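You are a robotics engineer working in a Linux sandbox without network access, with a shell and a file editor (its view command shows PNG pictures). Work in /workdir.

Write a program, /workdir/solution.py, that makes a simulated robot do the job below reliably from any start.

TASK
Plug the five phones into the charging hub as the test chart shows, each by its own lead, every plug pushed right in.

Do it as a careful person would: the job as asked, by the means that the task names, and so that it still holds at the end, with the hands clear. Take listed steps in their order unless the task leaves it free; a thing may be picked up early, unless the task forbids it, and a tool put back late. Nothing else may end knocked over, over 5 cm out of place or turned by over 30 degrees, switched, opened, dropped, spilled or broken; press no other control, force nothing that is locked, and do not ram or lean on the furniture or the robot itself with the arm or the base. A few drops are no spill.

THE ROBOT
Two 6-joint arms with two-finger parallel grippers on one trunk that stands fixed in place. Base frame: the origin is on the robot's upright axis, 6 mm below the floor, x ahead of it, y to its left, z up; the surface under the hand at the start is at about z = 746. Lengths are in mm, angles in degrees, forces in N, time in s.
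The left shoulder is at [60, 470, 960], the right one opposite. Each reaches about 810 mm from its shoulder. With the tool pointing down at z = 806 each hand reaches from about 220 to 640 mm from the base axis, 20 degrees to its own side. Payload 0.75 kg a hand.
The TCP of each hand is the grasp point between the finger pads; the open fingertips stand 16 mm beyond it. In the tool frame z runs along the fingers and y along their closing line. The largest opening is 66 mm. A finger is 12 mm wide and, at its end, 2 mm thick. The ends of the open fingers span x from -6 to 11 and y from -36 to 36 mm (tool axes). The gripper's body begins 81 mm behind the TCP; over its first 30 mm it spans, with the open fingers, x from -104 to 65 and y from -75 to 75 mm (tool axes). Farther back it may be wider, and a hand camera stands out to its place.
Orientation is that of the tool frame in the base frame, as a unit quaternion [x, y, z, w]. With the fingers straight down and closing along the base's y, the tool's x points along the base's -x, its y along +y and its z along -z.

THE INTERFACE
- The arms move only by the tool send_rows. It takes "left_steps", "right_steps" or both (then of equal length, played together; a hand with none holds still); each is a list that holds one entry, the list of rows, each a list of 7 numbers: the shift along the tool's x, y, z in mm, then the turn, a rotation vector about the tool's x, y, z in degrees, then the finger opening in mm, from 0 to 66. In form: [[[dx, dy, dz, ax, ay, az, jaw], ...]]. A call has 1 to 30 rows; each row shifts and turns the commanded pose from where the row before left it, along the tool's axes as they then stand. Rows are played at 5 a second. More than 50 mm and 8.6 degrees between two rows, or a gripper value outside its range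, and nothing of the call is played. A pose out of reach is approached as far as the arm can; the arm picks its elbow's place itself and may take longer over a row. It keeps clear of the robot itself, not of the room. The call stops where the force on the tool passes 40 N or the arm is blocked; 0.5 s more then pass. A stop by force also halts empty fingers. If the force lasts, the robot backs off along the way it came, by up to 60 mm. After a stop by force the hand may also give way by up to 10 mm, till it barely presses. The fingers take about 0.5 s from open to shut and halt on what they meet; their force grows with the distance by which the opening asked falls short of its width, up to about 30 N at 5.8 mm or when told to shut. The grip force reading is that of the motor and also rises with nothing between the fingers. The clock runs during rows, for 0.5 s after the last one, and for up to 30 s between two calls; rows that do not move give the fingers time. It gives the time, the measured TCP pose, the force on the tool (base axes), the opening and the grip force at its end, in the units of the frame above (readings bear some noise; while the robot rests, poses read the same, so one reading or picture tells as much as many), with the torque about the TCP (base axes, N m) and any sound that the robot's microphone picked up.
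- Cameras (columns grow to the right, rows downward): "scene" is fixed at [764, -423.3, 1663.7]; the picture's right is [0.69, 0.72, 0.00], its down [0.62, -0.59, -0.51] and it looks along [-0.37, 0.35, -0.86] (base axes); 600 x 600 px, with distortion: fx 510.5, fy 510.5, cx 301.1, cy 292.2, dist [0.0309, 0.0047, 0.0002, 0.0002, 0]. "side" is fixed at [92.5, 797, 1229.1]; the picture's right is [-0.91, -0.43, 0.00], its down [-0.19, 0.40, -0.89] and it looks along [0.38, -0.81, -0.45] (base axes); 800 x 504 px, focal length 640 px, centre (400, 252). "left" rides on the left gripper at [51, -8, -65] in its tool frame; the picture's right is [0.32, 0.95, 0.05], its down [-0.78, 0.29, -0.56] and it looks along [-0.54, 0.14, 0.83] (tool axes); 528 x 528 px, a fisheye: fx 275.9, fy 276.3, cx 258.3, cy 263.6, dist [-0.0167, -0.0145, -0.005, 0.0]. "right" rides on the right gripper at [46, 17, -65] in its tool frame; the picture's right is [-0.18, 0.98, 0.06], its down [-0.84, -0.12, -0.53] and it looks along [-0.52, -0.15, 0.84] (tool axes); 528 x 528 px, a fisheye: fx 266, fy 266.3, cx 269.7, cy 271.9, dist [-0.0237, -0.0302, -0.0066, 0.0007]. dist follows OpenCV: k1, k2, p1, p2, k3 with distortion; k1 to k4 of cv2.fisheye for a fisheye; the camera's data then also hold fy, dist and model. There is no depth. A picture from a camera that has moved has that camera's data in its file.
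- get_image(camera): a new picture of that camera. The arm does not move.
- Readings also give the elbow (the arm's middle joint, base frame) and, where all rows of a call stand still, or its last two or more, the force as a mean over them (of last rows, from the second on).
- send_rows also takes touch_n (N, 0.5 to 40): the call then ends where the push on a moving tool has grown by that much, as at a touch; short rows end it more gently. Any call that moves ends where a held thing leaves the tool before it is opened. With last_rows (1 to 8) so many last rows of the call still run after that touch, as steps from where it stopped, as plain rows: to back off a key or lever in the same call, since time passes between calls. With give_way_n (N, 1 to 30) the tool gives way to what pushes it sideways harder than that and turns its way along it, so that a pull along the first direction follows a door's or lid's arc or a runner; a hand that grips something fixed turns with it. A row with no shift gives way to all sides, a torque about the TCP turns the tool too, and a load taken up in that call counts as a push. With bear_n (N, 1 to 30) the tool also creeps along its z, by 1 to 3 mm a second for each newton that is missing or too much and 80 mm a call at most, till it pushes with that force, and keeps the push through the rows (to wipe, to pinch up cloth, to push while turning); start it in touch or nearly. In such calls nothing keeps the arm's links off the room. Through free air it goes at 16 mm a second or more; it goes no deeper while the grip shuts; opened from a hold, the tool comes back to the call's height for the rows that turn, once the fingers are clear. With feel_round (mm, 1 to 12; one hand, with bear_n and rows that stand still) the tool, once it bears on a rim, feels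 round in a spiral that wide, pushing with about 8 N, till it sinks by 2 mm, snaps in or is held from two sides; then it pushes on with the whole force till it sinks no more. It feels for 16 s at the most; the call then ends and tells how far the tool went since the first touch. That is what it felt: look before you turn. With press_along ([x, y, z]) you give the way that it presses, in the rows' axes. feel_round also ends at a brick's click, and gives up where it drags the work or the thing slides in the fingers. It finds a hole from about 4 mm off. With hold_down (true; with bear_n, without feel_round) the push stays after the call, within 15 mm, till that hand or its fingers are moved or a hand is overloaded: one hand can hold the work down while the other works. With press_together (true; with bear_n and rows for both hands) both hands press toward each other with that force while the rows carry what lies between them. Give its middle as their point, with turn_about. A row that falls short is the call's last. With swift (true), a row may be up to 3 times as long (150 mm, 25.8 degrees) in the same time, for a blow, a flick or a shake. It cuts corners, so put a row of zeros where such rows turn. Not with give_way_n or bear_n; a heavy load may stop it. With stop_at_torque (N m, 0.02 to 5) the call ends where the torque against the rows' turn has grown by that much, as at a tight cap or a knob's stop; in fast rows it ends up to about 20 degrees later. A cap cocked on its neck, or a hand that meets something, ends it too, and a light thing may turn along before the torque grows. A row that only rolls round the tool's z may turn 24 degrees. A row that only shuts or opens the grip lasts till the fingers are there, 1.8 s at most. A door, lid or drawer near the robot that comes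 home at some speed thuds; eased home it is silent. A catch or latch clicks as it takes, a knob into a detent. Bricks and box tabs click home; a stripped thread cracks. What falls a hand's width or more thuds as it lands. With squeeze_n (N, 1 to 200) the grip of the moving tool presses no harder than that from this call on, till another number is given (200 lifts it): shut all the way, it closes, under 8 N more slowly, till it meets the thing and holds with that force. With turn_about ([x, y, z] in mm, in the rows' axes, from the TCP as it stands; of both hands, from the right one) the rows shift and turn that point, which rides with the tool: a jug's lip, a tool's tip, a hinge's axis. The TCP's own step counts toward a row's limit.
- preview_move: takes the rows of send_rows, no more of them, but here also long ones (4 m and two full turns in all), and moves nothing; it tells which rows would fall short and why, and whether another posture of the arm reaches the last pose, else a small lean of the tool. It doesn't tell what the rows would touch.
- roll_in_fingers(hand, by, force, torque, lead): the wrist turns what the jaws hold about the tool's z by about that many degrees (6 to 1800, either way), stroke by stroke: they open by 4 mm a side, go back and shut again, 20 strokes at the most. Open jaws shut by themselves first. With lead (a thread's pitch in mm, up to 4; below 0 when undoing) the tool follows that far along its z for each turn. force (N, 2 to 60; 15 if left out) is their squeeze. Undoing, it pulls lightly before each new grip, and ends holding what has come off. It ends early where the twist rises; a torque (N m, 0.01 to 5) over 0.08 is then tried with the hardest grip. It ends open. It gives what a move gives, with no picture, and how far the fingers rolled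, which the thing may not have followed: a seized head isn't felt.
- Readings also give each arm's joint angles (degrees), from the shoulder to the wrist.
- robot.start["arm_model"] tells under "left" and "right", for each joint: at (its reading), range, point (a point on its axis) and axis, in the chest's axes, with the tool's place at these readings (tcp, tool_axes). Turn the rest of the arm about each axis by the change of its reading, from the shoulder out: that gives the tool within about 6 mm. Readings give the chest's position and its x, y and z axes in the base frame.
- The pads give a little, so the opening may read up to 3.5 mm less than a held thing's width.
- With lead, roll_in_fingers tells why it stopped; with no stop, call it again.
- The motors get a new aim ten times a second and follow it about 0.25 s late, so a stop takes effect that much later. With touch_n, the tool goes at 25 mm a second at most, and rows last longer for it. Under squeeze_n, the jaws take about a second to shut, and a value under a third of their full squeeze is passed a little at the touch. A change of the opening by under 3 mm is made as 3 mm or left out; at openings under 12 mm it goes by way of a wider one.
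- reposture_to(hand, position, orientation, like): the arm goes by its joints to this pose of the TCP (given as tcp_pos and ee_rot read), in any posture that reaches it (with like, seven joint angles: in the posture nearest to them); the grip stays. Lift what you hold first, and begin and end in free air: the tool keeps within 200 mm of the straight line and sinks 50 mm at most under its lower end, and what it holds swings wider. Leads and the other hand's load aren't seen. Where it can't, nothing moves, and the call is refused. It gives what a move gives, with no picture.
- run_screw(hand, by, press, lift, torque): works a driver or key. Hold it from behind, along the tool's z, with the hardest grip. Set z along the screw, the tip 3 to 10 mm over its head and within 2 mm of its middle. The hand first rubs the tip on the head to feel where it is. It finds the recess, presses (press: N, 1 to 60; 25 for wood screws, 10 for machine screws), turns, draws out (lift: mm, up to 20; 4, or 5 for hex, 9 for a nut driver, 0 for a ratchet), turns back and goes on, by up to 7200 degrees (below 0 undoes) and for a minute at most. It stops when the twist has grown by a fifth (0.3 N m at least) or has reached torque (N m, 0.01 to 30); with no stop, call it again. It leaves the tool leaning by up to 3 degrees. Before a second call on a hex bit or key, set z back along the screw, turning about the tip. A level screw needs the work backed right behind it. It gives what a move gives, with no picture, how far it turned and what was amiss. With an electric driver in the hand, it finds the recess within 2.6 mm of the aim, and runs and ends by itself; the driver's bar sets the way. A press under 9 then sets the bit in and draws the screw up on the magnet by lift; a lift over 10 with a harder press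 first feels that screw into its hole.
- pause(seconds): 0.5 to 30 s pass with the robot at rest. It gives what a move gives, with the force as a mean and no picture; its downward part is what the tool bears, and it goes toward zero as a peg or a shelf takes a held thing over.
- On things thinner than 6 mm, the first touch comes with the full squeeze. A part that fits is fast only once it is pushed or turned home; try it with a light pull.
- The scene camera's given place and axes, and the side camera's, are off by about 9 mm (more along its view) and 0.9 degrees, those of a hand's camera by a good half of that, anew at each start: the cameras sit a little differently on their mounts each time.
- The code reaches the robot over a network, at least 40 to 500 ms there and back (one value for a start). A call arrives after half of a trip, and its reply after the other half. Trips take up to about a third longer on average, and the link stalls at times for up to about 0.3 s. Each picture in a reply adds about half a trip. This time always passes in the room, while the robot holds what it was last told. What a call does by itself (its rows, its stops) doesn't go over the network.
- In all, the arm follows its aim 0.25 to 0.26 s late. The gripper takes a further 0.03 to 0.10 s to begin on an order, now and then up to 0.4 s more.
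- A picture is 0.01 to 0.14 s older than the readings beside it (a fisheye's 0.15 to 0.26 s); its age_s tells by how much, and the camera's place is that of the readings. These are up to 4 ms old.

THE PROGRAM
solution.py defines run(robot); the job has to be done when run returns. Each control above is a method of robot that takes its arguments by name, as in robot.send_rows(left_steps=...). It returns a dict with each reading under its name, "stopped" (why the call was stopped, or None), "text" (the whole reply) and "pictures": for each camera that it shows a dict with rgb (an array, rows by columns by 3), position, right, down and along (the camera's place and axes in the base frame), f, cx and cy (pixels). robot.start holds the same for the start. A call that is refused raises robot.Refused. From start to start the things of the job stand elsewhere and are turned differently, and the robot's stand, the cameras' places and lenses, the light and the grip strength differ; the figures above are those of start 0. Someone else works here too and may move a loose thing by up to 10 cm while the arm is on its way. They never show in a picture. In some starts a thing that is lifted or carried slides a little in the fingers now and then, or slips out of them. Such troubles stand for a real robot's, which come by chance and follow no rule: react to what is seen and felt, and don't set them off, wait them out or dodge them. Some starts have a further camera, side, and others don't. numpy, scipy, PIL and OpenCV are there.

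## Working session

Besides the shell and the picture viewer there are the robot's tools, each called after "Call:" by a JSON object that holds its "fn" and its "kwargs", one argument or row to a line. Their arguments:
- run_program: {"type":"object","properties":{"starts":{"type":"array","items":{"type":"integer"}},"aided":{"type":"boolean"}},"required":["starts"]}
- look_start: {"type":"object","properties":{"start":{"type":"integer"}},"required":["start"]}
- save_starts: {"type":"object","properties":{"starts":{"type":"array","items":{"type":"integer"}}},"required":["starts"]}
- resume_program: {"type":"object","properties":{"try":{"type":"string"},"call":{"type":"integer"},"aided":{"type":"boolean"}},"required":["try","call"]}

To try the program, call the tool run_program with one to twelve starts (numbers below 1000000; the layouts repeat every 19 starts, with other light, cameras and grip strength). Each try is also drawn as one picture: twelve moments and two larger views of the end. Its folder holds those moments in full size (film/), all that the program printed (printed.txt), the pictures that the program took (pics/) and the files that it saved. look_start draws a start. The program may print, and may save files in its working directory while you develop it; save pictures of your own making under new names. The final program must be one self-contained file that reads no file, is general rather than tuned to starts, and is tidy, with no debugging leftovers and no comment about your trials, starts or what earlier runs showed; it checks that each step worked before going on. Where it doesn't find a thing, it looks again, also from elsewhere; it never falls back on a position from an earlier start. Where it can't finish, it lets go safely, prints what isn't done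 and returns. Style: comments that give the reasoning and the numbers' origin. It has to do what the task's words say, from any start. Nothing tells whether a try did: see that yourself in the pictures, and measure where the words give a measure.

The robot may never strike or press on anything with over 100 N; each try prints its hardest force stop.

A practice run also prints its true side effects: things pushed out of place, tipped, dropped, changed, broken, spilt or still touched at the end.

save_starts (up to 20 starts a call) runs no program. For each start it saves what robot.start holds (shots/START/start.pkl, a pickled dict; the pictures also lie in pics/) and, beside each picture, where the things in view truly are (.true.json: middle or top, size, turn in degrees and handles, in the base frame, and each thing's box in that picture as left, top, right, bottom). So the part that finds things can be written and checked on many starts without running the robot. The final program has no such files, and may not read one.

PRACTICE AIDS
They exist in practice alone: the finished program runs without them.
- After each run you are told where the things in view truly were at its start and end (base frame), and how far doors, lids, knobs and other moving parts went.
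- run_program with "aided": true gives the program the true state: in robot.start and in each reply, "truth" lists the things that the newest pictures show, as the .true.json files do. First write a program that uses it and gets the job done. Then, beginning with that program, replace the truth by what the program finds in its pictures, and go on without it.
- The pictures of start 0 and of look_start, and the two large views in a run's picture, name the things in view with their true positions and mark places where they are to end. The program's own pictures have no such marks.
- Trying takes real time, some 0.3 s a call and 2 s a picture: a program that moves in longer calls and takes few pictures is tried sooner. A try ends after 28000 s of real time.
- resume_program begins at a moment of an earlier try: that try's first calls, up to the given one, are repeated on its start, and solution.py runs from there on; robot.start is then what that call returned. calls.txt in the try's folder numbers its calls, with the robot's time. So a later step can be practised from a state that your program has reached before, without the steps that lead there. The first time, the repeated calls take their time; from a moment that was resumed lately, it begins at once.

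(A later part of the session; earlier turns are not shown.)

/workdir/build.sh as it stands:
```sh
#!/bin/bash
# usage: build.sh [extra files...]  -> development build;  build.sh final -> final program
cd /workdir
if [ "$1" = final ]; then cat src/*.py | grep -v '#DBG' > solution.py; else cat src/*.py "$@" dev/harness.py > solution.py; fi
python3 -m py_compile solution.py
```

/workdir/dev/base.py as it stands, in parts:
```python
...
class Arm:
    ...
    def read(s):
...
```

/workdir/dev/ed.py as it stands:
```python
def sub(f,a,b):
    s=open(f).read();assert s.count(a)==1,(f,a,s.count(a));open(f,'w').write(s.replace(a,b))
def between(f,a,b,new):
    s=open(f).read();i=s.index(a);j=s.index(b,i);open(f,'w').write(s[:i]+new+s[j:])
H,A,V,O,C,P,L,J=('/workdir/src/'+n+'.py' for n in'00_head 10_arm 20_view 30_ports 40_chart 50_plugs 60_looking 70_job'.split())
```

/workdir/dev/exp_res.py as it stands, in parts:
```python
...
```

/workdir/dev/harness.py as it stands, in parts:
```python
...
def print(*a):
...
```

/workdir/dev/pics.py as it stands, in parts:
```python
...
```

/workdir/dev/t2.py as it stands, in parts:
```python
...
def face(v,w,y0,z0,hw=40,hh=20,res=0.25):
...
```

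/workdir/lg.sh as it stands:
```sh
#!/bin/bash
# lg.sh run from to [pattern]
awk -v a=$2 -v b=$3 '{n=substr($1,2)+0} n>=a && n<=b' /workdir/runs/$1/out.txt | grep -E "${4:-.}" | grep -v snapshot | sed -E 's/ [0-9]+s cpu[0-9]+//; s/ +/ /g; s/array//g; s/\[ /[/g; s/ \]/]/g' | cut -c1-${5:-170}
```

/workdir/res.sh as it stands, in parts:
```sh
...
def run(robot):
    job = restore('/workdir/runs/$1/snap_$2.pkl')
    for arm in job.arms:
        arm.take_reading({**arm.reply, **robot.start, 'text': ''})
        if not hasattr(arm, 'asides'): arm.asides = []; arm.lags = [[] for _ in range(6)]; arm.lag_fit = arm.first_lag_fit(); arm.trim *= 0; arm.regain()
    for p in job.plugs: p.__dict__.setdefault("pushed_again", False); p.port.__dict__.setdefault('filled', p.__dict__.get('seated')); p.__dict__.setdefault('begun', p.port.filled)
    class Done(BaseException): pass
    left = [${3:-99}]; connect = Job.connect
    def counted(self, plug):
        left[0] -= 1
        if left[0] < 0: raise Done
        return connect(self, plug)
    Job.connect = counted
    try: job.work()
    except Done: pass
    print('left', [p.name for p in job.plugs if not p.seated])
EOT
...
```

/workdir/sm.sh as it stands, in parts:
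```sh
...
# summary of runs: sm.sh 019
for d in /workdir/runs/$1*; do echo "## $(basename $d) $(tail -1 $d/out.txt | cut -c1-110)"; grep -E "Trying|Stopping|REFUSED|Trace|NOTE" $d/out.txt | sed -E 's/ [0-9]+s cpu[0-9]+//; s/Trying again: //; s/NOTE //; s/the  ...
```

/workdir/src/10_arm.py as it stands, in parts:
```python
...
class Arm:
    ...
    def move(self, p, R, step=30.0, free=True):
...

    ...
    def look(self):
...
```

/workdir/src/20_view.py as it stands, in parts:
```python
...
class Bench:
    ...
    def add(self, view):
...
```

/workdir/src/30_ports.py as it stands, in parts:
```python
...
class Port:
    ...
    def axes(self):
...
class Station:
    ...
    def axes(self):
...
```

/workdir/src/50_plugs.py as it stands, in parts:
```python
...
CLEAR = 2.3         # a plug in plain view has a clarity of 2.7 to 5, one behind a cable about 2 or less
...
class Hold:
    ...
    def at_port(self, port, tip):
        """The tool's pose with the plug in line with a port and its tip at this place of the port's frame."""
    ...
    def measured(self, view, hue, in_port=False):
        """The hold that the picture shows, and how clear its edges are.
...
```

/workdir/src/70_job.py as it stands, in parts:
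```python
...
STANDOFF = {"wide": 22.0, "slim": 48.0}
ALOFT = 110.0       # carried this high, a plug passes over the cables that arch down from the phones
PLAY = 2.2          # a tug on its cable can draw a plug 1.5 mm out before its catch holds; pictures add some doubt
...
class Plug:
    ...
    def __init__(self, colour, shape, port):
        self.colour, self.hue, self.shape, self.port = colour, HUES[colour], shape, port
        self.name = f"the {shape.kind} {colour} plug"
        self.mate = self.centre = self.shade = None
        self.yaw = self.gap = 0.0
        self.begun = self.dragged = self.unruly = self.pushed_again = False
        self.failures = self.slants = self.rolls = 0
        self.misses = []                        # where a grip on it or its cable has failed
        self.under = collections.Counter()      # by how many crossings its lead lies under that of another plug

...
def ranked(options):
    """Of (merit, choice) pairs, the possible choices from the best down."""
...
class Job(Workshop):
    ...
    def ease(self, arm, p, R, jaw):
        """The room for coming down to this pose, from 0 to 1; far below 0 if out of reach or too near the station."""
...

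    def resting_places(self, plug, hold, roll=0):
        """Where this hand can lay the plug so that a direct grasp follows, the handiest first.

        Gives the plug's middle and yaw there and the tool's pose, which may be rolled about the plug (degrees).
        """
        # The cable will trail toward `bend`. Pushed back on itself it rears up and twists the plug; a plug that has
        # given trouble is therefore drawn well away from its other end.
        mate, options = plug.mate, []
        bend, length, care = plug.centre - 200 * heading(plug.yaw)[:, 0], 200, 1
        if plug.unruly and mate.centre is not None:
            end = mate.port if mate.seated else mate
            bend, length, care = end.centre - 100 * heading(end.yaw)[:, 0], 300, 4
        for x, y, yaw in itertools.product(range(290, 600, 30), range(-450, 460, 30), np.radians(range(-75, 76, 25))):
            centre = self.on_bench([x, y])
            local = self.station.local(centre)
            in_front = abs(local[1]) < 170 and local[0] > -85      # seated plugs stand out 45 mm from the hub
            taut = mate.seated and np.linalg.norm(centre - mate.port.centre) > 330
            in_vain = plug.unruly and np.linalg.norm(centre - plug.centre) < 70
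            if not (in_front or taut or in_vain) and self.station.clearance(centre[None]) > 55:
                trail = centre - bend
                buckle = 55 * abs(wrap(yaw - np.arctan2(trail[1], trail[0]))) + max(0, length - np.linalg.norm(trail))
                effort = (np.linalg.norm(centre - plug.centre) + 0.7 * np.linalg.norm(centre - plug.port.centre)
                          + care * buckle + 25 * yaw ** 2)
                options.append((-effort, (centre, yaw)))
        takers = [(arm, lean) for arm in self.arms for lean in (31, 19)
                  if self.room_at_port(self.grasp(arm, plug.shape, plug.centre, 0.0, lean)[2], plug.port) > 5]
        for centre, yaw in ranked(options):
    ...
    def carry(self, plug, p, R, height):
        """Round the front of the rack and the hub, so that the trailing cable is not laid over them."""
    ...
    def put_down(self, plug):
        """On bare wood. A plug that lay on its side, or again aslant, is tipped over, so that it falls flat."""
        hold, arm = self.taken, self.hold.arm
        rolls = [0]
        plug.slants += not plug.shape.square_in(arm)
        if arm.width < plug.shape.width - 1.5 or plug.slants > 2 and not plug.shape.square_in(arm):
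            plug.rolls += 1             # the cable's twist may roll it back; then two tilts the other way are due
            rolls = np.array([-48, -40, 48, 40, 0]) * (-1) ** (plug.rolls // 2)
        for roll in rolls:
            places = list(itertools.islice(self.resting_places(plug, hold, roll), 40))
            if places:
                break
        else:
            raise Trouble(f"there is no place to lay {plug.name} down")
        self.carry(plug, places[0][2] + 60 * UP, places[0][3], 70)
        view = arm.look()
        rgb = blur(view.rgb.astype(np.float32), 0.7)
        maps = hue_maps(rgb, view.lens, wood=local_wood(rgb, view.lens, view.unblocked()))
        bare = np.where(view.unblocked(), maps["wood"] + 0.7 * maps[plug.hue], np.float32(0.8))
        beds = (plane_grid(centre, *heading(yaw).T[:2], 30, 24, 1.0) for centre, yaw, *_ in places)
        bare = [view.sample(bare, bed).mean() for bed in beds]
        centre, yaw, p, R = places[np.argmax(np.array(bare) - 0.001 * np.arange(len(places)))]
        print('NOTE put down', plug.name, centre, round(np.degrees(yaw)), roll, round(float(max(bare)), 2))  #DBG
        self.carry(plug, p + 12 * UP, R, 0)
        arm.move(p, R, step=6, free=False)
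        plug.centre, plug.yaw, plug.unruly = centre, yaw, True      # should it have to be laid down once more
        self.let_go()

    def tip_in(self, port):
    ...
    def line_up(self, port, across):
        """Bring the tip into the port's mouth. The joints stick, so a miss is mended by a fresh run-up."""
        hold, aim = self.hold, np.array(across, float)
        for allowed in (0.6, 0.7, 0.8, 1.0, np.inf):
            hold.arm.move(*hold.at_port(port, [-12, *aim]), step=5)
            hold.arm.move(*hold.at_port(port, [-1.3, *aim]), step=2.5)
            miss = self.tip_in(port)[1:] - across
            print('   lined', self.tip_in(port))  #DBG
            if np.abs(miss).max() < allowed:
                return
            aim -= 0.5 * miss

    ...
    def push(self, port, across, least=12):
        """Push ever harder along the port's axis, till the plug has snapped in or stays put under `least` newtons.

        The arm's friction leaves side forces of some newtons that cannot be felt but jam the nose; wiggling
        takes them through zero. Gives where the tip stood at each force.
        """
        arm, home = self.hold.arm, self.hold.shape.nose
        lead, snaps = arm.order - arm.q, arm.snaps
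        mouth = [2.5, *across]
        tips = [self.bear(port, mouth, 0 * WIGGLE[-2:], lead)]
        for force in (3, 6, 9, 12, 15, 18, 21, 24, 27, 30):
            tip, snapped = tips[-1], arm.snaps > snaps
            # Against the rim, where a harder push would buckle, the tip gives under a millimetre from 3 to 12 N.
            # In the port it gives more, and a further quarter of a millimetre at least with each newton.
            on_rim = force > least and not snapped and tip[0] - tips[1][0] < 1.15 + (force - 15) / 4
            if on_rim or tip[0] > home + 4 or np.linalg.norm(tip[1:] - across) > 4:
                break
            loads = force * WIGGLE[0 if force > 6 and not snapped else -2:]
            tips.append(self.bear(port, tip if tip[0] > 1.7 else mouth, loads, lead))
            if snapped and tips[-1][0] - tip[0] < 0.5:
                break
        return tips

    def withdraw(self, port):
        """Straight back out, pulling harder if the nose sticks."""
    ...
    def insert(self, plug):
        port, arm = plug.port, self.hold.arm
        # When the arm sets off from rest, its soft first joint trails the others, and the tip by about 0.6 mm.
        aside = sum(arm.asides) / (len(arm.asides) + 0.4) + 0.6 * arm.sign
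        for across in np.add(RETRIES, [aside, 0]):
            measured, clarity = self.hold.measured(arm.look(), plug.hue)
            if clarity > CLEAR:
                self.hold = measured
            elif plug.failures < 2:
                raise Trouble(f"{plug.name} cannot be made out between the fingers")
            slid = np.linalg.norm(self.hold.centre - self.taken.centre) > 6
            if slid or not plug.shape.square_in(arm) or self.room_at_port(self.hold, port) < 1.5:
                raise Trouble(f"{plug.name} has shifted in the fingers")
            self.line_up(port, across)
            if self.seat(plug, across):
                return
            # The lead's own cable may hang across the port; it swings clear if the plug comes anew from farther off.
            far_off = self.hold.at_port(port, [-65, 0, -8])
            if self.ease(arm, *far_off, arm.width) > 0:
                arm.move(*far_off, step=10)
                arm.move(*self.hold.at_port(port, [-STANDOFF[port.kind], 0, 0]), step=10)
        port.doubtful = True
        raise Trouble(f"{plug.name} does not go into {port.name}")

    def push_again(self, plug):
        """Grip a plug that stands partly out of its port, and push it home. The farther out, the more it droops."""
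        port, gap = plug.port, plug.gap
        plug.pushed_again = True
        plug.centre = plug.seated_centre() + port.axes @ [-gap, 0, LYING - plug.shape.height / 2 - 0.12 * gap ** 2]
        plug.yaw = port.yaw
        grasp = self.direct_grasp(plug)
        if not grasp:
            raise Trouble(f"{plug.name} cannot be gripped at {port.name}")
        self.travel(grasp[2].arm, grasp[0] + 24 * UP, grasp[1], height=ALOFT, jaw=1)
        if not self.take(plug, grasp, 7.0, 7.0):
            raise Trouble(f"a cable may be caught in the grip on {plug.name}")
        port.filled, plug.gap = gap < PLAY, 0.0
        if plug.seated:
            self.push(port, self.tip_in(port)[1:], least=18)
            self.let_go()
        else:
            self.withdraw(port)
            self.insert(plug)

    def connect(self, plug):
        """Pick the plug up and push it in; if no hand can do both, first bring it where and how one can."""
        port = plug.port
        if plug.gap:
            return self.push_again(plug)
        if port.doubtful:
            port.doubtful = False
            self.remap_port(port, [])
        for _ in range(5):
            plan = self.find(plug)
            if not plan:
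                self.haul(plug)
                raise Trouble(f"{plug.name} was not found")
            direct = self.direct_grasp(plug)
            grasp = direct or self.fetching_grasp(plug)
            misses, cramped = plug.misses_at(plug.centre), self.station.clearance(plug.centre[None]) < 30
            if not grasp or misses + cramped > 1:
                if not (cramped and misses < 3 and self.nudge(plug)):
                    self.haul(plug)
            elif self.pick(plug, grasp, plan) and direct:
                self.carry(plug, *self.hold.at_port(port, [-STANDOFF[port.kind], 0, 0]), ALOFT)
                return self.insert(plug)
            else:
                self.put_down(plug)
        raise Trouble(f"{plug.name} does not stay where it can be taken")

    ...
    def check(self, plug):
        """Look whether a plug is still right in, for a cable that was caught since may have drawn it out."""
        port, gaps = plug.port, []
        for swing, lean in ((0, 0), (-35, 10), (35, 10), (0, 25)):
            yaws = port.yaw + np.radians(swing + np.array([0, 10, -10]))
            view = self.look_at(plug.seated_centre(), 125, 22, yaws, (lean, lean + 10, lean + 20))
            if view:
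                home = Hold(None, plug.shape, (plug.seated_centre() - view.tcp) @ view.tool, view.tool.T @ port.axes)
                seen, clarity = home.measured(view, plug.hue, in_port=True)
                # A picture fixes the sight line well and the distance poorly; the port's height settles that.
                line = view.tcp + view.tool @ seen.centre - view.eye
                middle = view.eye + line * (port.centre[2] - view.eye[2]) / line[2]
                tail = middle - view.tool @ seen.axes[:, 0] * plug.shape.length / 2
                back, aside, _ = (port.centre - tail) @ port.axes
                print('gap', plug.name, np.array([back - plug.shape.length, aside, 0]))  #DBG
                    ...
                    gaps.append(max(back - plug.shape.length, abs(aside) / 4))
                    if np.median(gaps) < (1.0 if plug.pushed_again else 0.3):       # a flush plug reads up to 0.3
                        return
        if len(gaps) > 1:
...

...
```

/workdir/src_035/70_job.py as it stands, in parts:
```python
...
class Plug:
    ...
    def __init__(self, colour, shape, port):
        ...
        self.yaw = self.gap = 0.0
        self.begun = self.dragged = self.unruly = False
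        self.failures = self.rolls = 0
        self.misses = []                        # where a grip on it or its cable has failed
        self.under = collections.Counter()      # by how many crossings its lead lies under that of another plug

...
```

View /workdir/v/a.png

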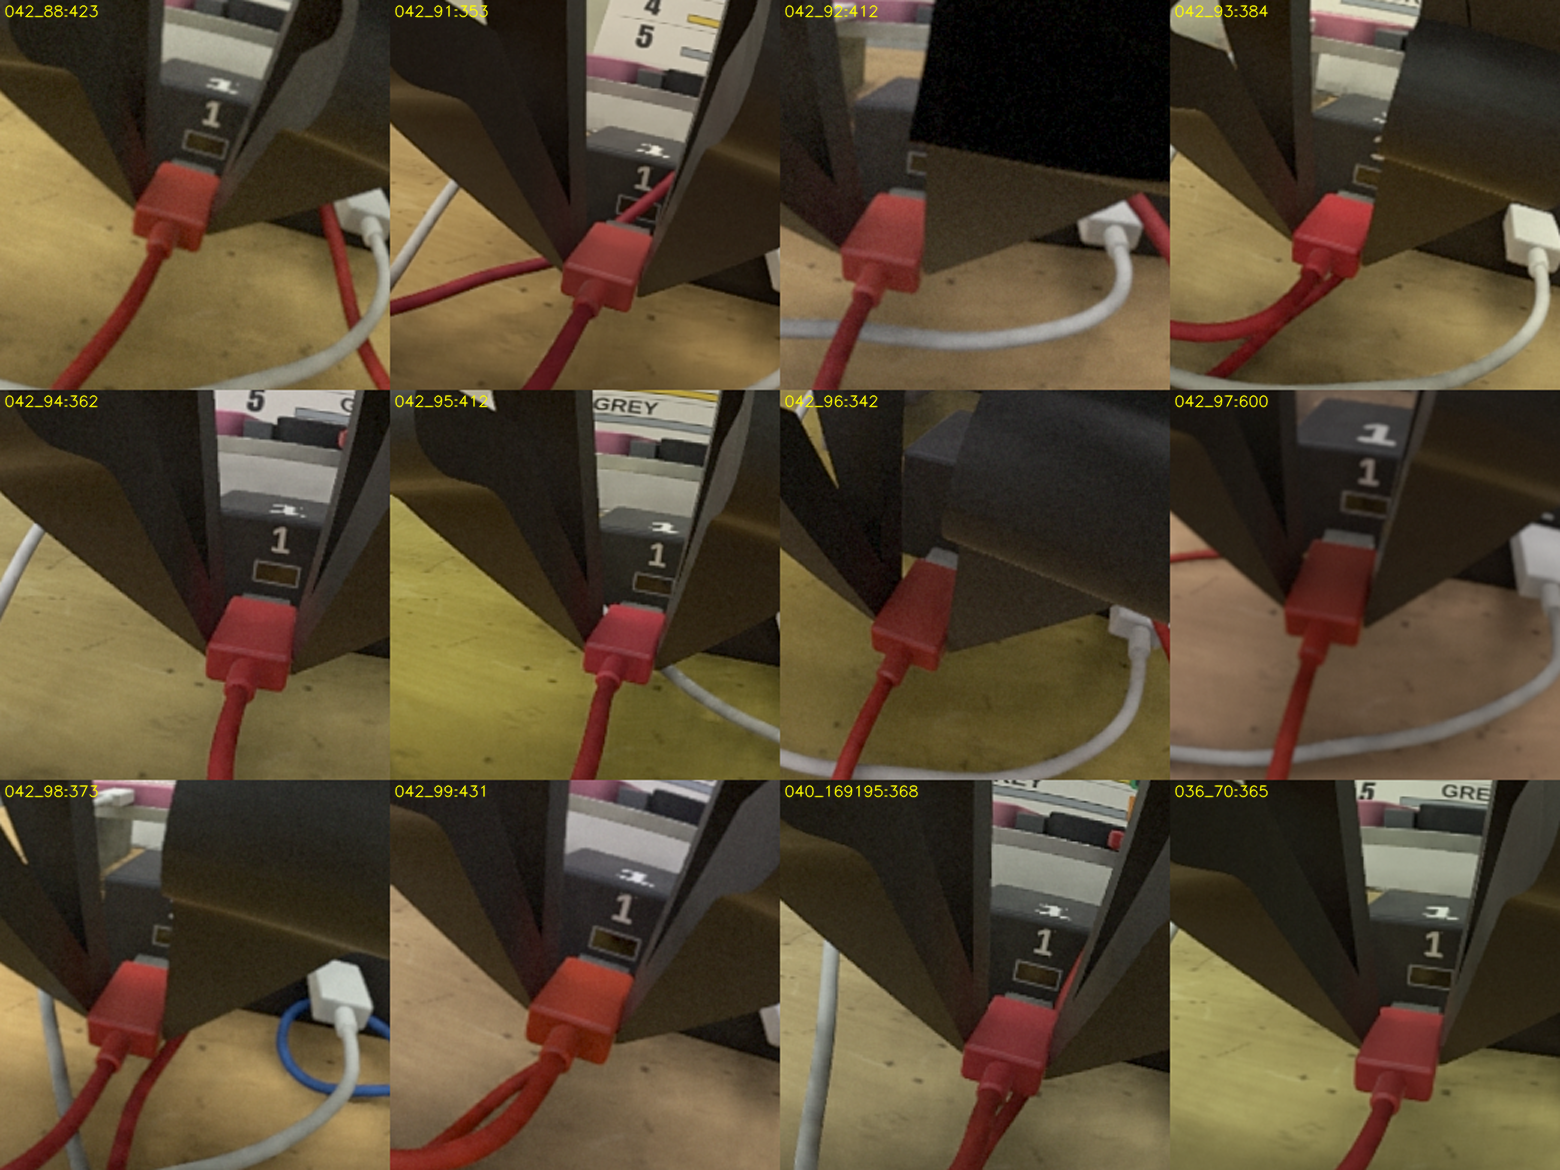

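```bash
cd /workdir && cp -r src src_042 && cd dev && python3 - <<'E'
from ed import *
sub(J,"""    def resting_places(self, plug, hold, roll=0):""","""    def landing(self, port):
        \"\"\"The pose in which the held plug comes down in front of its port: as far as may be from the phones' cables.

        They arch down past the hub. A plug that lands on one takes it along and nips it against the hub's face.
        \"\"\"
        cables = np.array([(phone.centre - port.centre) @ port.axes[:, 1] for phone in self.station.phones if phone.filled])
        options = []
        for aside in range(-25, 26, 5):
            pose = self.hold.at_port(port, [-STANDOFF[port.kind], aside, 0])
            if not aside or self.ease(self.hold.arm, *self.hold.at_port(port, [-SKIM, aside, 0]), self.hold.arm.width) > 0.6:
                options.append((np.abs(cables - aside).min(initial=50) - abs(aside) / 2, pose))
        return next(ranked(options))

    def resting_places(self, plug, hold, roll=0):""")
sub(J,"""self.carry(plug, *self.hold.at_port(port, [-STANDOFF[port.kind], 0, 0]), ALOFT)""","""self.carry(plug, *self.landing(port), ALOFT)""")
sub(J,"""        hold, aim = self.hold, np.array(across, float)
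""","""        hold, aim, aside = self.hold, np.array(across, float), self.tip_in(port)[1]
        if abs(aside) > 7:      # crossing over close to the face, a finger pushes a hanging cable out of the way
            hold.arm.move(*hold.at_port(port, [-SKIM, aside, 0]), step=5)
            hold.arm.move(*hold.at_port(port, [-SKIM, 0, 0]), step=5)
""")
sub(J,"""ALOFT = 110.0""","""SKIM = 6.0          # this far from a face, a tip clears it even if the arm is off by its usual 2 or 3 mm
ALOFT = 110.0""")
E
cd .. && ./res.sh 042_start93 370 && echo built
```

```text
built
```

Call:
{"fn": "resume_program", "kwargs": {
  "try": "042_start93",
  "call": 370
}}

```text
start 93: the program ran to its end; ended at 908 s after 54 calls; force stops 0; side effects: none; picture: runs/043_start93/film.png
truly, at the start (base frame, mm): red test lead middle [322.0, 250.0, 749.0]; wide red plug middle [406.0, 328.0, 751.0], turned -29.0 degrees; slim red plug middle [448.0, 296.0, 750.0], turned -49.0 degrees; white test lead middle [292.0, 170.0, 749.0]; wide white plug middle [399.0, 221.0, 751.0], turned -86.0 degrees; slim white plug middle [428.0, 174.0, 750.0], turned -94.0 degrees; blue test lead middle [323.0, -175.0, 749.0]; wide blue plug middle [423.0, -225.0, 751.0], turned -130.0 degrees; slim blue plug middle [408.0, -292.0, 750.0], turned -142.0 degrees; yellow test lead middle [472.0, 425.0, 749.0]; wide yellow plug middle [585.0, 478.0, 751.0], turned -76.0 degrees; slim yellow plug middle [608.0, 409.0, 750.0], turned -67.0 degrees; grey test lead middle [516.0, -340.0, 749.0]; wide grey plug middle [630.0, -314.0, 751.0], turned -95.0 degrees; slim grey plug middle [652.0, -339.0, 750.0], turned -85.0 degrees; purple phone middle [546.0, -100.0, 817.0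], turned -89.0 degrees
truly, at the end (base frame, mm): red test lead middle [323.0, 114.0, 770.0]; wide red plug middle [395.0, 96.0, 771.0], turned -91.0 degrees; slim red plug middle [460.0, 70.0, 816.0], turned -89.0 degrees; white test lead middle [325.0, 124.0, 770.0]; wide white plug middle [396.0, 40.0, 771.0], turned -89.0 degrees; slim white plug middle [458.0, 156.0, 816.0], turned -90.0 degrees; blue test lead middle [317.0, -93.0, 770.0]; wide blue plug middle [396.0, -17.0, 771.0], turned -89.0 degrees; slim blue plug middle [462.0, -101.0, 816.0], turned -89.0 degrees; yellow test lead middle [333.0, 6.0, 771.0]; wide yellow plug middle [397.0, -72.0, 771.0], turned -89.0 degrees; slim yellow plug middle [461.0, -16.0, 816.0], turned -89.0 degrees; grey test lead middle [326.0, -208.0, 770.0]; wide grey plug middle [398.0, -128.0, 771.0], turned -90.0 degrees; slim grey plug middle [463.0, -188.0, 817.0], turned -89.0 degrees; pink phone middle [543.0, 157.0, 817.0], turned -89.0 degrees
```

```bash
cd /workdir && grep -E "=====|NOTE|wide red|push|lined|Trying|Error" $(ls -d runs/*_start93 | tail -1)/out.txt | sed -E 's/ [0-9]+s cpu[0-9]+//; s/ +/ /g; s/np.float64//g; s/([0-9]\.[0-9][0-9])[0-9]+/\1/g' | cut -c1-70 | tail -18; ./res.sh 042_start99 413
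```

```text
[0] ===== the wide red plug
[18] lined [-1.92 1.23 -0.58]
[19] push 0 [ 1.02 0.93 -0.26] [-3.52 3.58 2.7 ] 15.5
[20] push 3 [ 2.15 0.89 -0.36] [-5.98 5.24 1.3 ] 15.5
[21] push 6 [ 2.99 1.11 -0.24] [-5.95 2.34 0.2 ] 15.5
[22] push 9 [ 4.55 1.23 -0.14] [-11.13 3.36 -0.4 ] 15.5
[23] push 12 [ 6.06 1.09 -0.51] [-14.78 1.24 3. ] 15.5
[24] push 15 [ 9.7 1.2 -0.5] [-15.29 0.75 1.9 ] 15.5
[25] push 18 [ 9.89 1.23 -0.55] [-22.25 2.41 0.9 ] 15.5
[28] ===== check
[50] gap the wide red plug [ 0.59 -0.3 0. ]
[52] NOTE check the wide red plug True [(0.58)]
```

Call:
{"fn": "resume_program", "kwargs": {
  "try": "042_start99",
  "call": 413
}}

```text
start 99: the program ran to its end; ended at 1102 s after 64 calls; force stops 0; side effects: none; picture: runs/044_start99/film.png
truly, at the start (base frame, mm): red test lead middle [549.0, 332.0, 747.0]; wide red plug middle [687.0, 364.0, 750.0], turned -82.0 degrees; slim red plug middle [630.0, 216.0, 749.0], turned -146.0 degrees; white test lead middle [414.0, 259.0, 747.0]; wide white plug middle [558.0, 257.0, 750.0], turned -125.0 degrees; slim white plug middle [481.0, 135.0, 749.0], turned -117.0 degrees; blue test lead middle [368.0, -234.0, 747.0]; wide blue plug middle [506.0, -289.0, 750.0], turned -126.0 degrees; slim blue plug middle [442.0, -291.0, 749.0], turned -126.0 degrees; yellow test lead middle [402.0, 429.0, 747.0]; wide yellow plug middle [497.0, 445.0, 750.0], turned -62.0 degrees; slim yellow plug middle [542.0, 422.0, 749.0], turned -102.0 degrees; grey test lead middle [529.0, -360.0, 749.0]; purple phone middle [581.0, -142.0, 815.0], turned -94.0 degrees; green phone middle [586.0, -57.0, 815.0], turned -94.0 degrees; orange phone middle [575.0, -227.0, 815.0], turned -94.0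 degrees
truly, at the end (base frame, mm): red test lead middle [375.0, 90.0, 770.0]; wide red plug middle [445.0, 65.0, 770.0], turned -94.0 degrees; slim red plug middle [509.0, 33.0, 814.0], turned -94.0 degrees; white test lead middle [377.0, 101.0, 771.0]; wide white plug middle [441.0, 9.0, 770.0], turned -94.0 degrees; slim white plug middle [515.0, 117.0, 814.0], turned -93.0 degrees; blue test lead middle [364.0, -137.0, 766.0]; wide blue plug middle [437.0, -48.0, 770.0], turned -94.0 degrees; slim blue plug middle [498.0, -136.0, 814.0], turned -94.0 degrees; yellow test lead middle [373.0, -38.0, 769.0]; wide yellow plug middle [434.0, -104.0, 771.0], turned -94.0 degrees; slim yellow plug middle [504.0, -52.0, 814.0], turned -94.0 degrees; grey test lead middle [385.0, -256.0, 770.0]; wide grey plug middle [430.0, -161.0, 770.0], turned -94.0 degrees; slim grey plug middle [492.0, -221.0, 814.0], turned -94.0 degrees; pink phone middle [598.0, 112.0, 815.0], turned -94.0 degrees
```

```bash
cd /workdir && grep -E "=====|NOTE|wide red|push|lined|Trying|Error" $(ls -d runs/*_start99 | tail -1)/out.txt | sed -E 's/ [0-9]+s cpu[0-9]+//; s/ +/ /g; s/np.float64//g; s/([0-9]\.[0-9][0-9])[0-9]+/\1/g' | cut -c1-70 | tail -18; grep "===== the wide red" runs/040_start169195/out.txt; ./lg.sh 042_start97 244 283 . 120
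```

```text
[0] ===== the wide red plug
[22] lined [-2.83 1.12 -1.05]
[24] lined [-2.3 0.44 -0.5 ]
[26] lined [-2.48 1.16 0.22]
[27] push 0 [-0.17 0.15 -0.11] [-5.03 4.99 3.3 ] 15.7
[28] push 3 [1. 0.14 0. ] [-8.84 5.04 2.8 ] 15.7
[29] push 6 [ 2.1 0.39 -0.06] [-9.21 3.01 2.7 ] 15.7
[30] push 9 [2.81 0.85 0.04] [-11.8 4.25 1.9 ] 15.7
[31] push 12 [6.2 0.71 0.19] [-10.79 1.01 -1. ] 15.7
[32] push 15 [8.25 0.52 0.2 ] [-17.14 1.6 -0.4 ] 15.7
[33] push 18 [8.46 0.54 0.21] [-22.53 1.25 1.4 ] 15.7
[36] ===== check
[44] NOTE check the wide grey plug True [(0.49)]
[62] gap the wide red plug [-0.55 -0.04 0. ]
[354 731s cpu63] ===== the wide red plug
[244] NOTE put down the slim white plug [410. 270. 744.84] 25 0 1.0
[248] letgo [-0.33 0.16 -0.2] [-0.38 -0.37 -0.49] [-0.4 0.8 0.2] [-0.4 0.08 -0.69]
[252] spot True [(0.89, 0.66, 1.06, 421.0, 216.0, 8), (0.72, 0.86, 0.95, 411.0, 272.0, 30)]
[254] pick left gaps 6.0 6.0 hue [0.93 1.] z [0.52 -0. -0.86] q [46. 27. 118. -57. 38. 119.]
[256] above [-0.26 0.45 10.52]
[258] shut [-0.07 -1.19 0.35] 11.2
[261] fit [2.8, 3.18, 3.31, 3.1] [-4.76 -0.61 -0.26] [-0.05 -9.86 0.01]
[263] lined [-3.04 -0.05 -0.1]
[264] push 0 [-2.98 -2.06 -1.86] [-6.04 5.14 0.9] 11.2
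[265] push 3 [-3. -2.1 -1.87] [-8.69 2.33 0.7] 11.2
[266] push 6 [-2.85 -1.93 -1.8] [-14.74 3.94 0.9] 11.2
[267] push 9 [-2.62 -2.04 -1.79] [-16.75 3.17 2.5] 11.2
[268] push 12 [-1.74 -2.35 -1.55] [-18.22 2.64 3.6] 11.2
[269] push 15 [-0.52 -2.61 -1.77] [-20.88 3.15 1.5] 11.2
[270] push 18 [4.54 -3.3 0.92] [-19.23 0.84 2.9] 11.2
[271] push 21 [54.28 29.57 10.76] [-0.18 0.22 -0.5] 9.8
[271] NOTE missed the slim white plug [0.38 0.] [54.28 29.57 10.76]
[273] push -4 [48.8 27.42 9.64] [1.58 1.43 3.] 9.8
[274] push -8 [41.53 20.34 9.42] [4.53 -1.74 2.6] 9.8
[275] push -12 [23.84 6.52 9.15] [1.42 -0.77 3.] 9.8
[276] push -17 [-14.45 -18.59 2.55] [0.15 -1.33 -0.1] 9.2
[280] fit [1.12, 1.62, 2.18, 1.53] [-4.01 0.82 7.8] [0.87 -44.53 3.89]
[280] Trying again: the slim white plug cannot be made out between the fingers.
[282] NOTE put down the slim white plug [560. 360. 744.84] 25 -40 1.0
```

```bash
cd /workdir/dev && cat > t82.py <<'E'
import re,glob,sys,numpy as np
np.set_printoptions(precision=1,suppress=True,linewidth=150)
S=[]
for f in sorted(sum((glob.glob(f'/workdir/runs/{a}*/out.txt') for a in sys.argv[1:]),[])):
    cur=None
    for l in open(f):
        m=re.search(r'===== the (\w+) (\w+)',l)
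        if m: name=m.group(1)+' '+m.group(2); cur=None
        m=re.search(r'pick (\w+)',l)
        if m: side=m.group(1)
        if ' fit ' in l: fit=np.array([float(x) for s in re.findall(r'\[([^\]]*)\]',l)[2:] for x in s.split()])
        m=re.search(r'lined \[([^\]]*)',l)
        if m: cur=dict(run=f.split('/')[3].replace('start',''),name=name,side=side,fit=fit,lined=np.array(m.group(1).split(),float),tips={},snap=None)
        if cur is None: continue
        if "snap'" in l: cur['snap']=max(cur['tips'],default=-3)+3
        m=re.search(r'push (\d+) \[([^\]]*)',l)
        if m:
            if m.group(1)=='0': S.append(cur)
            cur['tips'][int(m.group(1))]=np.array(m.group(2).split(),float)
ok=[s for s in S if s['snap'] is not None]; bad=[s for s in S if s['snap'] is None]
print(len(ok),len(bad))
late=[s for s in ok if s['snap']>12]
print('depth at 12',np.sort([s['tips'][12][0] for s in late])[:8],'at 3',np.sort([s['tips'][3][0] for s in late])[:8])
print('slip at 12',np.sort([np.linalg.norm((s['tips'][12]-s['lined'])[1:]) for s in late])[-8:])
for i,s in enumerate(S):
    if s['snap'] is None and s['run']>='039':
        nxt=next(t for t in S[i:] if t['snap'] is not None); F=max(s['tips'])
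        print(s['run'],s['name'],s['side'][0],'fit',s['fit'][[0,2,4]],'L',s['lined'][1:],'0',s['tips'][0],F,s['tips'][min(F,12)],'ok',nxt['tips'][max(nxt['tips'])][1:])
E
python3 t82.py 035 036 039 040 042 | sed -E 's/ +/ /g; s/\[ /[/g'
```

```text
604 28
depth at 12 [0.1 1.7 2.2 2.4 2.5 2.5 2.6 2.6] at 3 [-1.8 -1.2 -1.1 -0.9 -0.6 -0.5 -0.5 -0.4]
slip at 12 [2. 2. 2.1 2.2 2.2 2.3 3.2 3.3]
039_79 wide yellow r fit [-0.1 2.1 9.3] L [0.2 0.1] 0 [-2.1 2.1 -1.6] 9 [-1.4 -0.4 -4.3] ok [0.6 0.7]
039_80 wide red l fit [2.9 0. -4.3] L [1.5 0.3] 0 [-0.8 -0.6 -1.9] 12 [2.4 -6.7 1.6] ok [0.8 0.2]
039_81 slim white l fit [-1.5 0.8 0.7] L [0.6 0.3] 0 [0.4 -0.6 -0.1] 12 [2.8 0.4 0. ] ok [1.5 -0.6]
039_81 slim white l fit [-0.6 0.3 -1.7] L [1.1 1. ] 0 [-0.2 0.1 1.1] 12 [2.3 1.2 0.8] ok [1.5 -0.6]
039_82 slim blue r fit [-0.6 -0.2 -1. ] L [-0.5 -0.2] 0 [0.7 1.2 -0.3] 12 [1.5 2.2 -0.6] ok [0. 0.2]
039_84 wide red l fit [1.9 -0.2 -0.7] L [0.6 0.2] 0 [-1.8 -1.9 -0.7] 12 [1.2 -2.1 -0.7] ok [0.8 -0.7]
039_85 slim red l fit [-0.1 -0. -0.1] L [-0.1 0.5] 0 [0.2 -1.8 -1. ] 12 [0.7 -2.7 -2.1] ok [0.3 0.5]
039_86 slim blue r fit [-0.9 -0.1 -3.2] L [-0.6 -0.1] 0 [-0.2 0.2 -0.1] 12 [3. -0.1 -0.3] ok [-0.9 0. ]
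039_87 wide grey r fit [1.1 0.4 -2.3] L [-0.2 -0.8] 0 [1.4 -0.8 -0.6] 27 [4.1 0.1 1.3] ok [0.1 -0.1]
039_87 wide grey r fit [3.5 1. -6.4] L [-0.4 0.4] 0 [1.9 -0.8 0.7] 3 [8.3 -5.8 1.3] ok [0.1 -0.1]
040_618802 slim red l fit [-0.2 0.4 -0.5] L [-0.2 -0. ] 0 [0.6 -1.5 -0.1] 12 [0.8 -2.6 -1.1] ok [-0.8 -0.1]
040_80468 wide yellow r fit [-0.4 2.3 9.3] L [-1. -0.6] 0 [-3.5 1. -2.6] 9 [0.1 -4. -5.3] ok [0.4 0.5]
042_88 slim white l fit [1.3 3.6 4.4] L [0.1 0.2] 0 [0.3 -0.7 -1.1] 12 [0.8 -1.9 -1.6] ok [-0.8 0.6]
042_92 slim white l fit [0.3 0.9 -0.9] L [0.7 -0.1] 0 [0.4 -1.4 -0.2] 12 [0.9 -2.4 -1.9] ok [0.1 0.2]
042_92 slim red l fit [-0.1 0. -0.8] L [0.6 -0. ] 0 [0.5 -1.2 -0.1] 12 [1.6 -2.9 -1.8] ok [-0.2 -0.2]
042_97 slim white l fit [-4.8 -0.3 -9.9] L [-0.1 -0.1] 0 [-3. -2.1 -1.9] 21 [-1.7 -2.4 -1.6] ok [0.3 0.8]
042_97 slim white l fit [1. 8.2 5.7] L [0. 0.1] 0 [2. -0.8 0.8] 15 [3.6 -0.5 0.8] ok [0.8 0.2]
042_97 slim white l fit [6. 7. 3.8] L [-0. -0.4] 0 [1. 0.7 0.1] 15 [3.6 -0.2 0.7] ok [0.8 0.2]
042_97 slim white l fit [-0.3 8.3 2.9] L [-0.1 0.8] 0 [0.9 -0.3 1.1] 27 [4. -0.1 0.8] ok [0.8 0.2]
042_97 slim white l fit [0.1 7.2 -18.4] L [0.8 -0.9] 0 [1.8 -0.5 -0.2] 6 [14.9 6.7 3. ] ok [0.8 0.2]
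042_97 slim white l fit [-7.6 -0.3 -5.8] L [1.2 -0.1] 0 [2.6 1.8 0.6] 3 [8.7 6.2 1.8] ok [0.8 0.2]
042_97 slim white l fit [1.3 6.7 -14.2] L [-0.8 -0.4] 0 [2.6 -1.5 0.4] 3 [9.3 2.6 2. ] ok [0.8 0.2]
042_98 slim yellow l fit [0. 0.1 2. ] L [0.4 0.3] 0 [0.9 -0.6 -0.5] 12 [1.4 -1.8 -2.4] ok [0.6 -1. ]
042_98 wide yellow r fit [-0.2 2.8 11.8] L [0.3 -0.4] 0 [-2.4 1.9 -1.7] 12 [0.2 -2.3 -4.7] ok [0.1 0.6]
```

```bash
cd /workdir && ./lg.sh 042_start97 283 560 "=====|fit|shut|Trying|pick|snap'|put down" 105 | head -40; cd dev; python3 pics.py 6 1.6 80 042_start97 261 280 353 $(../lg.sh 042_start97 360 540 " fit " | sed -E 's/^\[([0-9]+)\].*/\1/' | head -9)
```

```text
[287] ===== the wide white plug
[295] pick left gaps 6.0 6.0 hue [1. 1.] z [0.52 -0. -0.86] q [18. 39. 93. 35. 53. -113.]
[299] shut [0.15 -0.21 0.31] 15.4
[303] fit [4.21, 4.18, 4.21, 4.22] [-0.15 0.13 0.74] [0.28 -1.09 -1.07]
[316] ROBOT: ['heard: snap']
[320] ===== the slim white plug
[329] pick left gaps 6.0 4.0 hue [0.65 1.] z [0.52 0. -0.86] q [32. 26. 122. -76. 13. 93.]
[333] shut [1.4 2.1 0.22] 5.9
[336] NOTE put down the slim white plug [440. 360. 744.84] 75 40 1.0
[346] pick left gaps 6.0 6.0 hue [0.72 1.] z [0.52 -0. -0.86] q [36. 34. 104. -41. 56. 130.]
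[350] shut [-0.03 0.96 0.22] 11.2
[353] fit [1.03, 0.82, 2.27, 0.78] [11.57 -0.1 5.74] [0.07 0.47 -0.6]
[353] Trying again: the slim white plug cannot be made out between the fingers.
[355] NOTE put down the slim white plug [500. 330. 744.84] 50 0 1.0
[360] ===== the slim white plug
[365] pick left gaps 6.0 6.0 hue [0.7 0.98] z [0.52 -0. -0.86] q [34. 38. 96. -44. 53. 117.]
[369] shut [-0.22 -0.01 0.25] 11.2
[372] fit [0.83, 2.14, 0.95, 1.66] [0.96 -0.01 8.19] [3.01 5.67 -0.57]
[393] fit [0.52, 2.5, 2.48, 1.33] [0.7 0.04 8.] [0.74 2.11 0.42]
[393] Trying again: the slim white plug has shifted in the fingers.
[395] NOTE put down the slim white plug [500. 330. 744.84] 50 0 1.0
[400] ===== the slim white plug
[405] pick left gaps 6.0 6.0 hue [0.79 0.98] z [0.52 -0. -0.86] q [34. 38. 95. -44. 53. 117.]
[409] shut [-0.24 -0.81 0.41] 11.2
[412] fit [0.4, 1.89, 1.9, 1.86] [5.95 0.8 7.02] [0.89 3.83 0.29]
[428] fit [0.54, 2.07, 2.0, 2.04] [-0.33 -0.01 8.34] [2.07 2.93 -0.82]
[448] fit [1.47, 1.47, 2.17, 1.49] [0.05 0.39 7.24] [-1.64 -18.42 0.82]
[462] fit [1.54, 1.72, 1.87, 1.51] [-7.57 -0.27 -0.28] [0.25 -5.85 -2.5]
[477] fit [1.4, 1.41, 2.03, 1.45] [1.28 0.62 6.74] [-1.9 -14.18 0.96]
[492] fit [1.49, 1.49, 2.3, 1.54] [-2.33 0.24 5.9] [-0.46 -48.68 -0.26]
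[492] Trying again: the slim white plug has shifted in the fingers.
[494] NOTE put down the slim white plug [440. 300. 744.84] 50 0 1.0
[499] ===== the wide grey plug
[505] pick right gaps 6.0 6.0 hue [1. 1.] z [0.6 -0. -0.8] q [15. 53. 67. 36. 35. -58.]
[509] shut [1.24 -0.26 0.57] 15.4
[513] fit [3.87, 3.87, 3.87, 3.92] [0.12 -0.47 0.32] [1.51 -3.01 0.44]
[522] ROBOT: ['heard: snap']
[527] ===== the slim grey plug
[534] pick right gaps 6.0 6.0 hue [0.98 1.] z [0.52 0. -0.86] q [18. 43. 85. -28. 28. 48.]
[538] shut [1.39 1.11 0.32] 11.2
```

View /workdir/v/a.png

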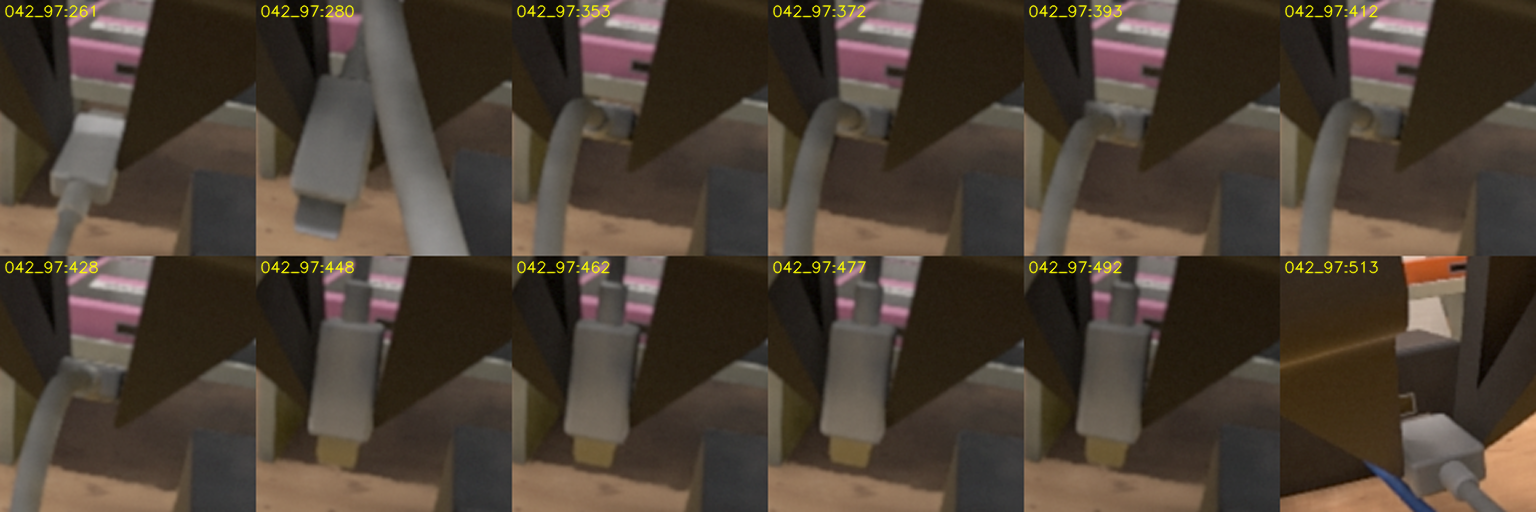

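```bash
cd /workdir/dev && cat > t83.py <<'E'
import re,glob,sys,numpy as np
C=[]
for f in sorted(sum((glob.glob(f'/workdir/runs/{a}*/out.txt') for a in sys.argv[1:]),[])):
    L=open(f).read().split('\n'); name=''
    for i,l in enumerate(L):
        m=re.search(r'===== (.*)',l)
        if m: name=m.group(1)
        if ' fit ' in l and name!='check':
            p=re.findall(r'\[([^\]]*)\]',l); c=max(map(float,p[1].split(','))); C.append(c)
            if c<=2.3 and 'start97' not in f:
                r=next((re.sub(r'^\[.*?\] +','',x)[:44] for x in L[i+1:] if re.search("Trying|snap'|missed",x)),'')
                print(f.split('/')[3],p[0].split()[0],name[4:-5],c,' '.join(p[2].split()),'|',p[3].split()[1],r[-18:])
print(len(C),np.percentile(C,[1,2,5,10,50]))
E
python3 t83.py 029 033 035 036 039 040 042
```

```text
033_start48 150 slim blue -10.0 0. 0. 0. | -0. e plug cannot be m
033_start48 188 slim blue -10.0 0. 0. 0. | -0. e plug cannot be m
033_start48 209 slim blue -10.0 0. 0. 0. | -0. plug [-1.35  0.  ]
033_start48 228 slim blue -10.0 0. 0. 0. | -0. e plug has shifted
033_start48 543 slim grey -10.0 0. 0. 0. | -0. y plug cannot be m
033_start48 562 slim grey -10.0 0. 0. 0. | -0. y plug cannot be m
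033_start48 581 slim grey -10.0 0. 0. 0. | -0. T: ['heard: snap']
035_start60 216 wide yellow 1.86 -0.85 -0.26 -0.19 | -4.08 low plug cannot be
040_start710659 449 wide grey 0.38 14.42 2.22 -1.99 | -31.78 y plug cannot be m
881 [1.868 2.42  3.03  3.25  3.99 ]
```

```bash
cd /workdir && for p in "039_start78 slim.yellow" "039_start81 slim.grey" "039_start83 slim.blue" "039_start83 slim.red" "040_start710659 wide.yellow" "042_start96 wide.grey" "042_start96 wide.yellow"; do set -- $p; echo "$p: $(grep -E "===== check|gap the $2" runs/$1/out.txt | sed -E 's/.*===== check/|/; s/.*plug \[ *([-0-9.]+) +([-0-9.]+).*/\1,\2/' | tr '\n' ' ')"; done
cd dev && python3 - <<'E'
from ed import *
sub(J,"""            measured, clarity = self.hold.measured(arm.look(), plug.hue)
            if clarity > CLEAR:
                self.hold = measured
            elif plug.failures < 2:
""","""            self.hold, clarity = self.hold.measured(arm.look(), plug.hue)
            if clarity < CLEAR and plug.failures < 2:
""")
sub(J,"""            in_vain = plug.unruly and np.linalg.norm(centre - plug.centre) < 70
""","""            in_vain = any(np.linalg.norm(centre - bed) < 70 for bed in plug.beds[-2:])
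""")
sub(J,"""        plug.centre, plug.yaw, plug.unruly = centre, yaw, True      # should it have to be laid down once more
""","""        plug.centre, plug.yaw, plug.unruly = centre, yaw, True      # should it have to be laid down once more
        plug.beds.append(centre)
""")
sub(J,"""        self.begun = self.dragged = self.unruly = self.pushed_again = False
        self.failures = self.slants = self.rolls = 0
""","""        self.begun = self.dragged = self.unruly = False
        self.failures = self.slants = self.rolls = self.repushes = 0
        self.beds = []                          # where it has been laid down
""")
sub(J,"""tip[0] - tips[1][0] < 1.15""","""tip[0] - max(tips[1][0], -0.5) < 1.15""")
sub(J,"""        plug.pushed_again = True
""","""        plug.repushes += 1
""")
sub(J,"""        port.filled, plug.gap = gap < PLAY, 0.0
""","""        # If a mere push has not helped before, a cable is nipped under it; then it has to come out first.
        port.filled, plug.gap = gap < PLAY and plug.repushes % 2 == 1, 0.0
""")
sub(J,"""            self.withdraw(port)
            self.insert(plug)
""","""            self.withdraw(port)
            self.hold.arm.move(*self.landing(port), step=5)
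            self.insert(plug)
""")
sub(J,"""                arm.move(*self.hold.at_port(port, [-STANDOFF[port.kind], 0, 0]), step=10)
""","""                arm.move(*self.landing(port), step=10)
""")
sub(J,"""                    if np.median(gaps) < (1.0 if plug.pushed_again else 0.3):       # a flush plug reads up to 0.3
""","""                    if np.median(gaps) < min(0.3 + 0.35 * plug.repushes, 1.0):      # flush, it seldom reads over 0.3
""")
sub(J,"""yaws, (lean, lean + 10, lean + 20))""","""yaws, np.add(lean, (0, 10, 20, -10, -20)))""")
sub(J,"""        cables = np.array([(phone.centre - port.centre) @ port.axes[:, 1] for phone in self.station.phones if phone.filled])
        options = []
        for aside in range(-25, 26, 5):
            pose = self.hold.at_port(port, [-STANDOFF[port.kind], aside, 0])
            if not aside or self.ease(self.hold.arm, *self.hold.at_port(port, [-SKIM, aside, 0]), self.hold.arm.width) > 0.6:
                options.append((np.abs(cables - aside).min(initial=50) - abs(aside) / 2, pose))
""","""        hold, options = self.hold, []
        cables = [(phone.centre - port.centre) @ port.axes[:, 1] for phone in self.station.phones if phone.filled]
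        for aside in np.arange(-25, 26, 5):
            poses = [hold.at_port(port, [-x, aside, 0]) for x in (STANDOFF[port.kind], SKIM)]
            if not aside or all(self.ease(hold.arm, *pose, hold.arm.width) > 0.6 for pose in poses):
                options.append((np.abs(aside - cables).min(initial=50) - abs(aside) / 2, poses[0]))
""")
E
cd ..; sed -i 's/p.__dict__.setdefault("pushed_again", False);/p.__dict__.setdefault("repushes", int(p.__dict__.get("pushed_again", 0))); p.__dict__.setdefault("beds", []);/' res.sh; grep "=====" runs/042_start99/out.txt | tail -3; ./res.sh 042_start99 448
```

```text
039_start78 slim.yellow: | 0.54,-0.42 0.38,-0.5 0.05,-0.25 0.54,-0.3 | 0.25,0.01 
039_start81 slim.grey: | 0.84,-0.16 0.2,-0.25 0.86,-0.07 1.24,-0.31 | -0.48,-0.37 
039_start83 slim.blue: | 0.75,-0.09 0.89,-0.31 0.89,-0.12 0.47,-0.32 | 0.15,-0.16 | 0.16,-0.46 
039_start83 slim.red: | 0.15,0.1 | 0.32,0.08 1.05,-0.13 0.5,0.21 0.92,0.27 | -0.44,-0.01 
040_start710659 wide.yellow: | -0.32,-0.16 | 0.72,0.31 1.14,0.63 0.52,0.92 1.48,0.85 | -0.3,-0.26 
042_start96 wide.grey: | 0.37,-0.21 0.66,0.03 | 0.32,-0.72 
042_start96 wide.yellow: | 0.53,0.07 0.47,-0.31 0.65,0.05 | 0.23,-0.33 
[448 1022s cpu85] ===== check
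[482 1114s cpu94] ===== the wide red plug
[497 1148s cpu95] ===== check
```

Call:
{"fn": "resume_program", "kwargs": {
  "try": "042_start99",
  "call": 448
}}

```text
start 99: the program ran to its end; ended at 1022 s after 0 calls; force stops 0; side effects: none; picture: runs/045_start99/film.png
truly, at the start (base frame, mm): red test lead middle [549.0, 332.0, 747.0]; wide red plug middle [687.0, 364.0, 750.0], turned -82.0 degrees; slim red plug middle [630.0, 216.0, 749.0], turned -146.0 degrees; white test lead middle [414.0, 259.0, 747.0]; wide white plug middle [558.0, 257.0, 750.0], turned -125.0 degrees; slim white plug middle [481.0, 135.0, 749.0], turned -117.0 degrees; blue test lead middle [368.0, -234.0, 747.0]; wide blue plug middle [506.0, -289.0, 750.0], turned -126.0 degrees; slim blue plug middle [442.0, -291.0, 749.0], turned -126.0 degrees; yellow test lead middle [402.0, 429.0, 747.0]; wide yellow plug middle [497.0, 445.0, 750.0], turned -62.0 degrees; slim yellow plug middle [542.0, 422.0, 749.0], turned -102.0 degrees; grey test lead middle [529.0, -360.0, 749.0]; purple phone middle [581.0, -142.0, 815.0], turned -94.0 degrees; green phone middle [586.0, -57.0, 815.0], turned -94.0 degrees; orange phone middle [575.0, -227.0, 815.0], turned -94.0 degrees
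truly, at the end (base frame, mm): red test lead middle [389.0, 91.0, 763.0]; wide red plug middle [444.0, 67.0, 771.0], turned -99.0 degrees; slim red plug middle [509.0, 33.0, 814.0], turned -94.0 degrees; white test lead middle [378.0, 102.0, 769.0]; wide white plug middle [441.0, 9.0, 770.0], turned -94.0 degrees; slim white plug middle [515.0, 117.0, 814.0], turned -93.0 degrees; blue test lead middle [364.0, -137.0, 766.0]; wide blue plug middle [437.0, -48.0, 770.0], turned -94.0 degrees; slim blue plug middle [498.0, -136.0, 814.0], turned -94.0 degrees; yellow test lead middle [373.0, -38.0, 769.0]; wide yellow plug middle [434.0, -104.0, 771.0], turned -94.0 degrees; slim yellow plug middle [504.0, -52.0, 814.0], turned -94.0 degrees; grey test lead middle [385.0, -256.0, 770.0]; wide grey plug middle [430.0, -161.0, 770.0], turned -94.0 degrees; slim grey plug middle [492.0, -221.0, 814.0], turned -94.0 degrees; black phone middle [593.0, 27.0, 815.0], turned -94.0 degrees
```

```bash
cd /workdir && grep -E "=====|NOTE|wide red|ROBOT|push (-|18|21)|Trying|Error|left" $(ls -d runs/*_start99 | tail -1)/out.txt | sed -E 's/ [0-9]+s cpu[0-9]+//; s/ +/ /g; s/np.float64//g; s/([0-9]\.[0-9][0-9])[0-9]+/\1/g' | cut -c1-90 | tail -32; ./build.sh
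```

```text
[0] left []
```

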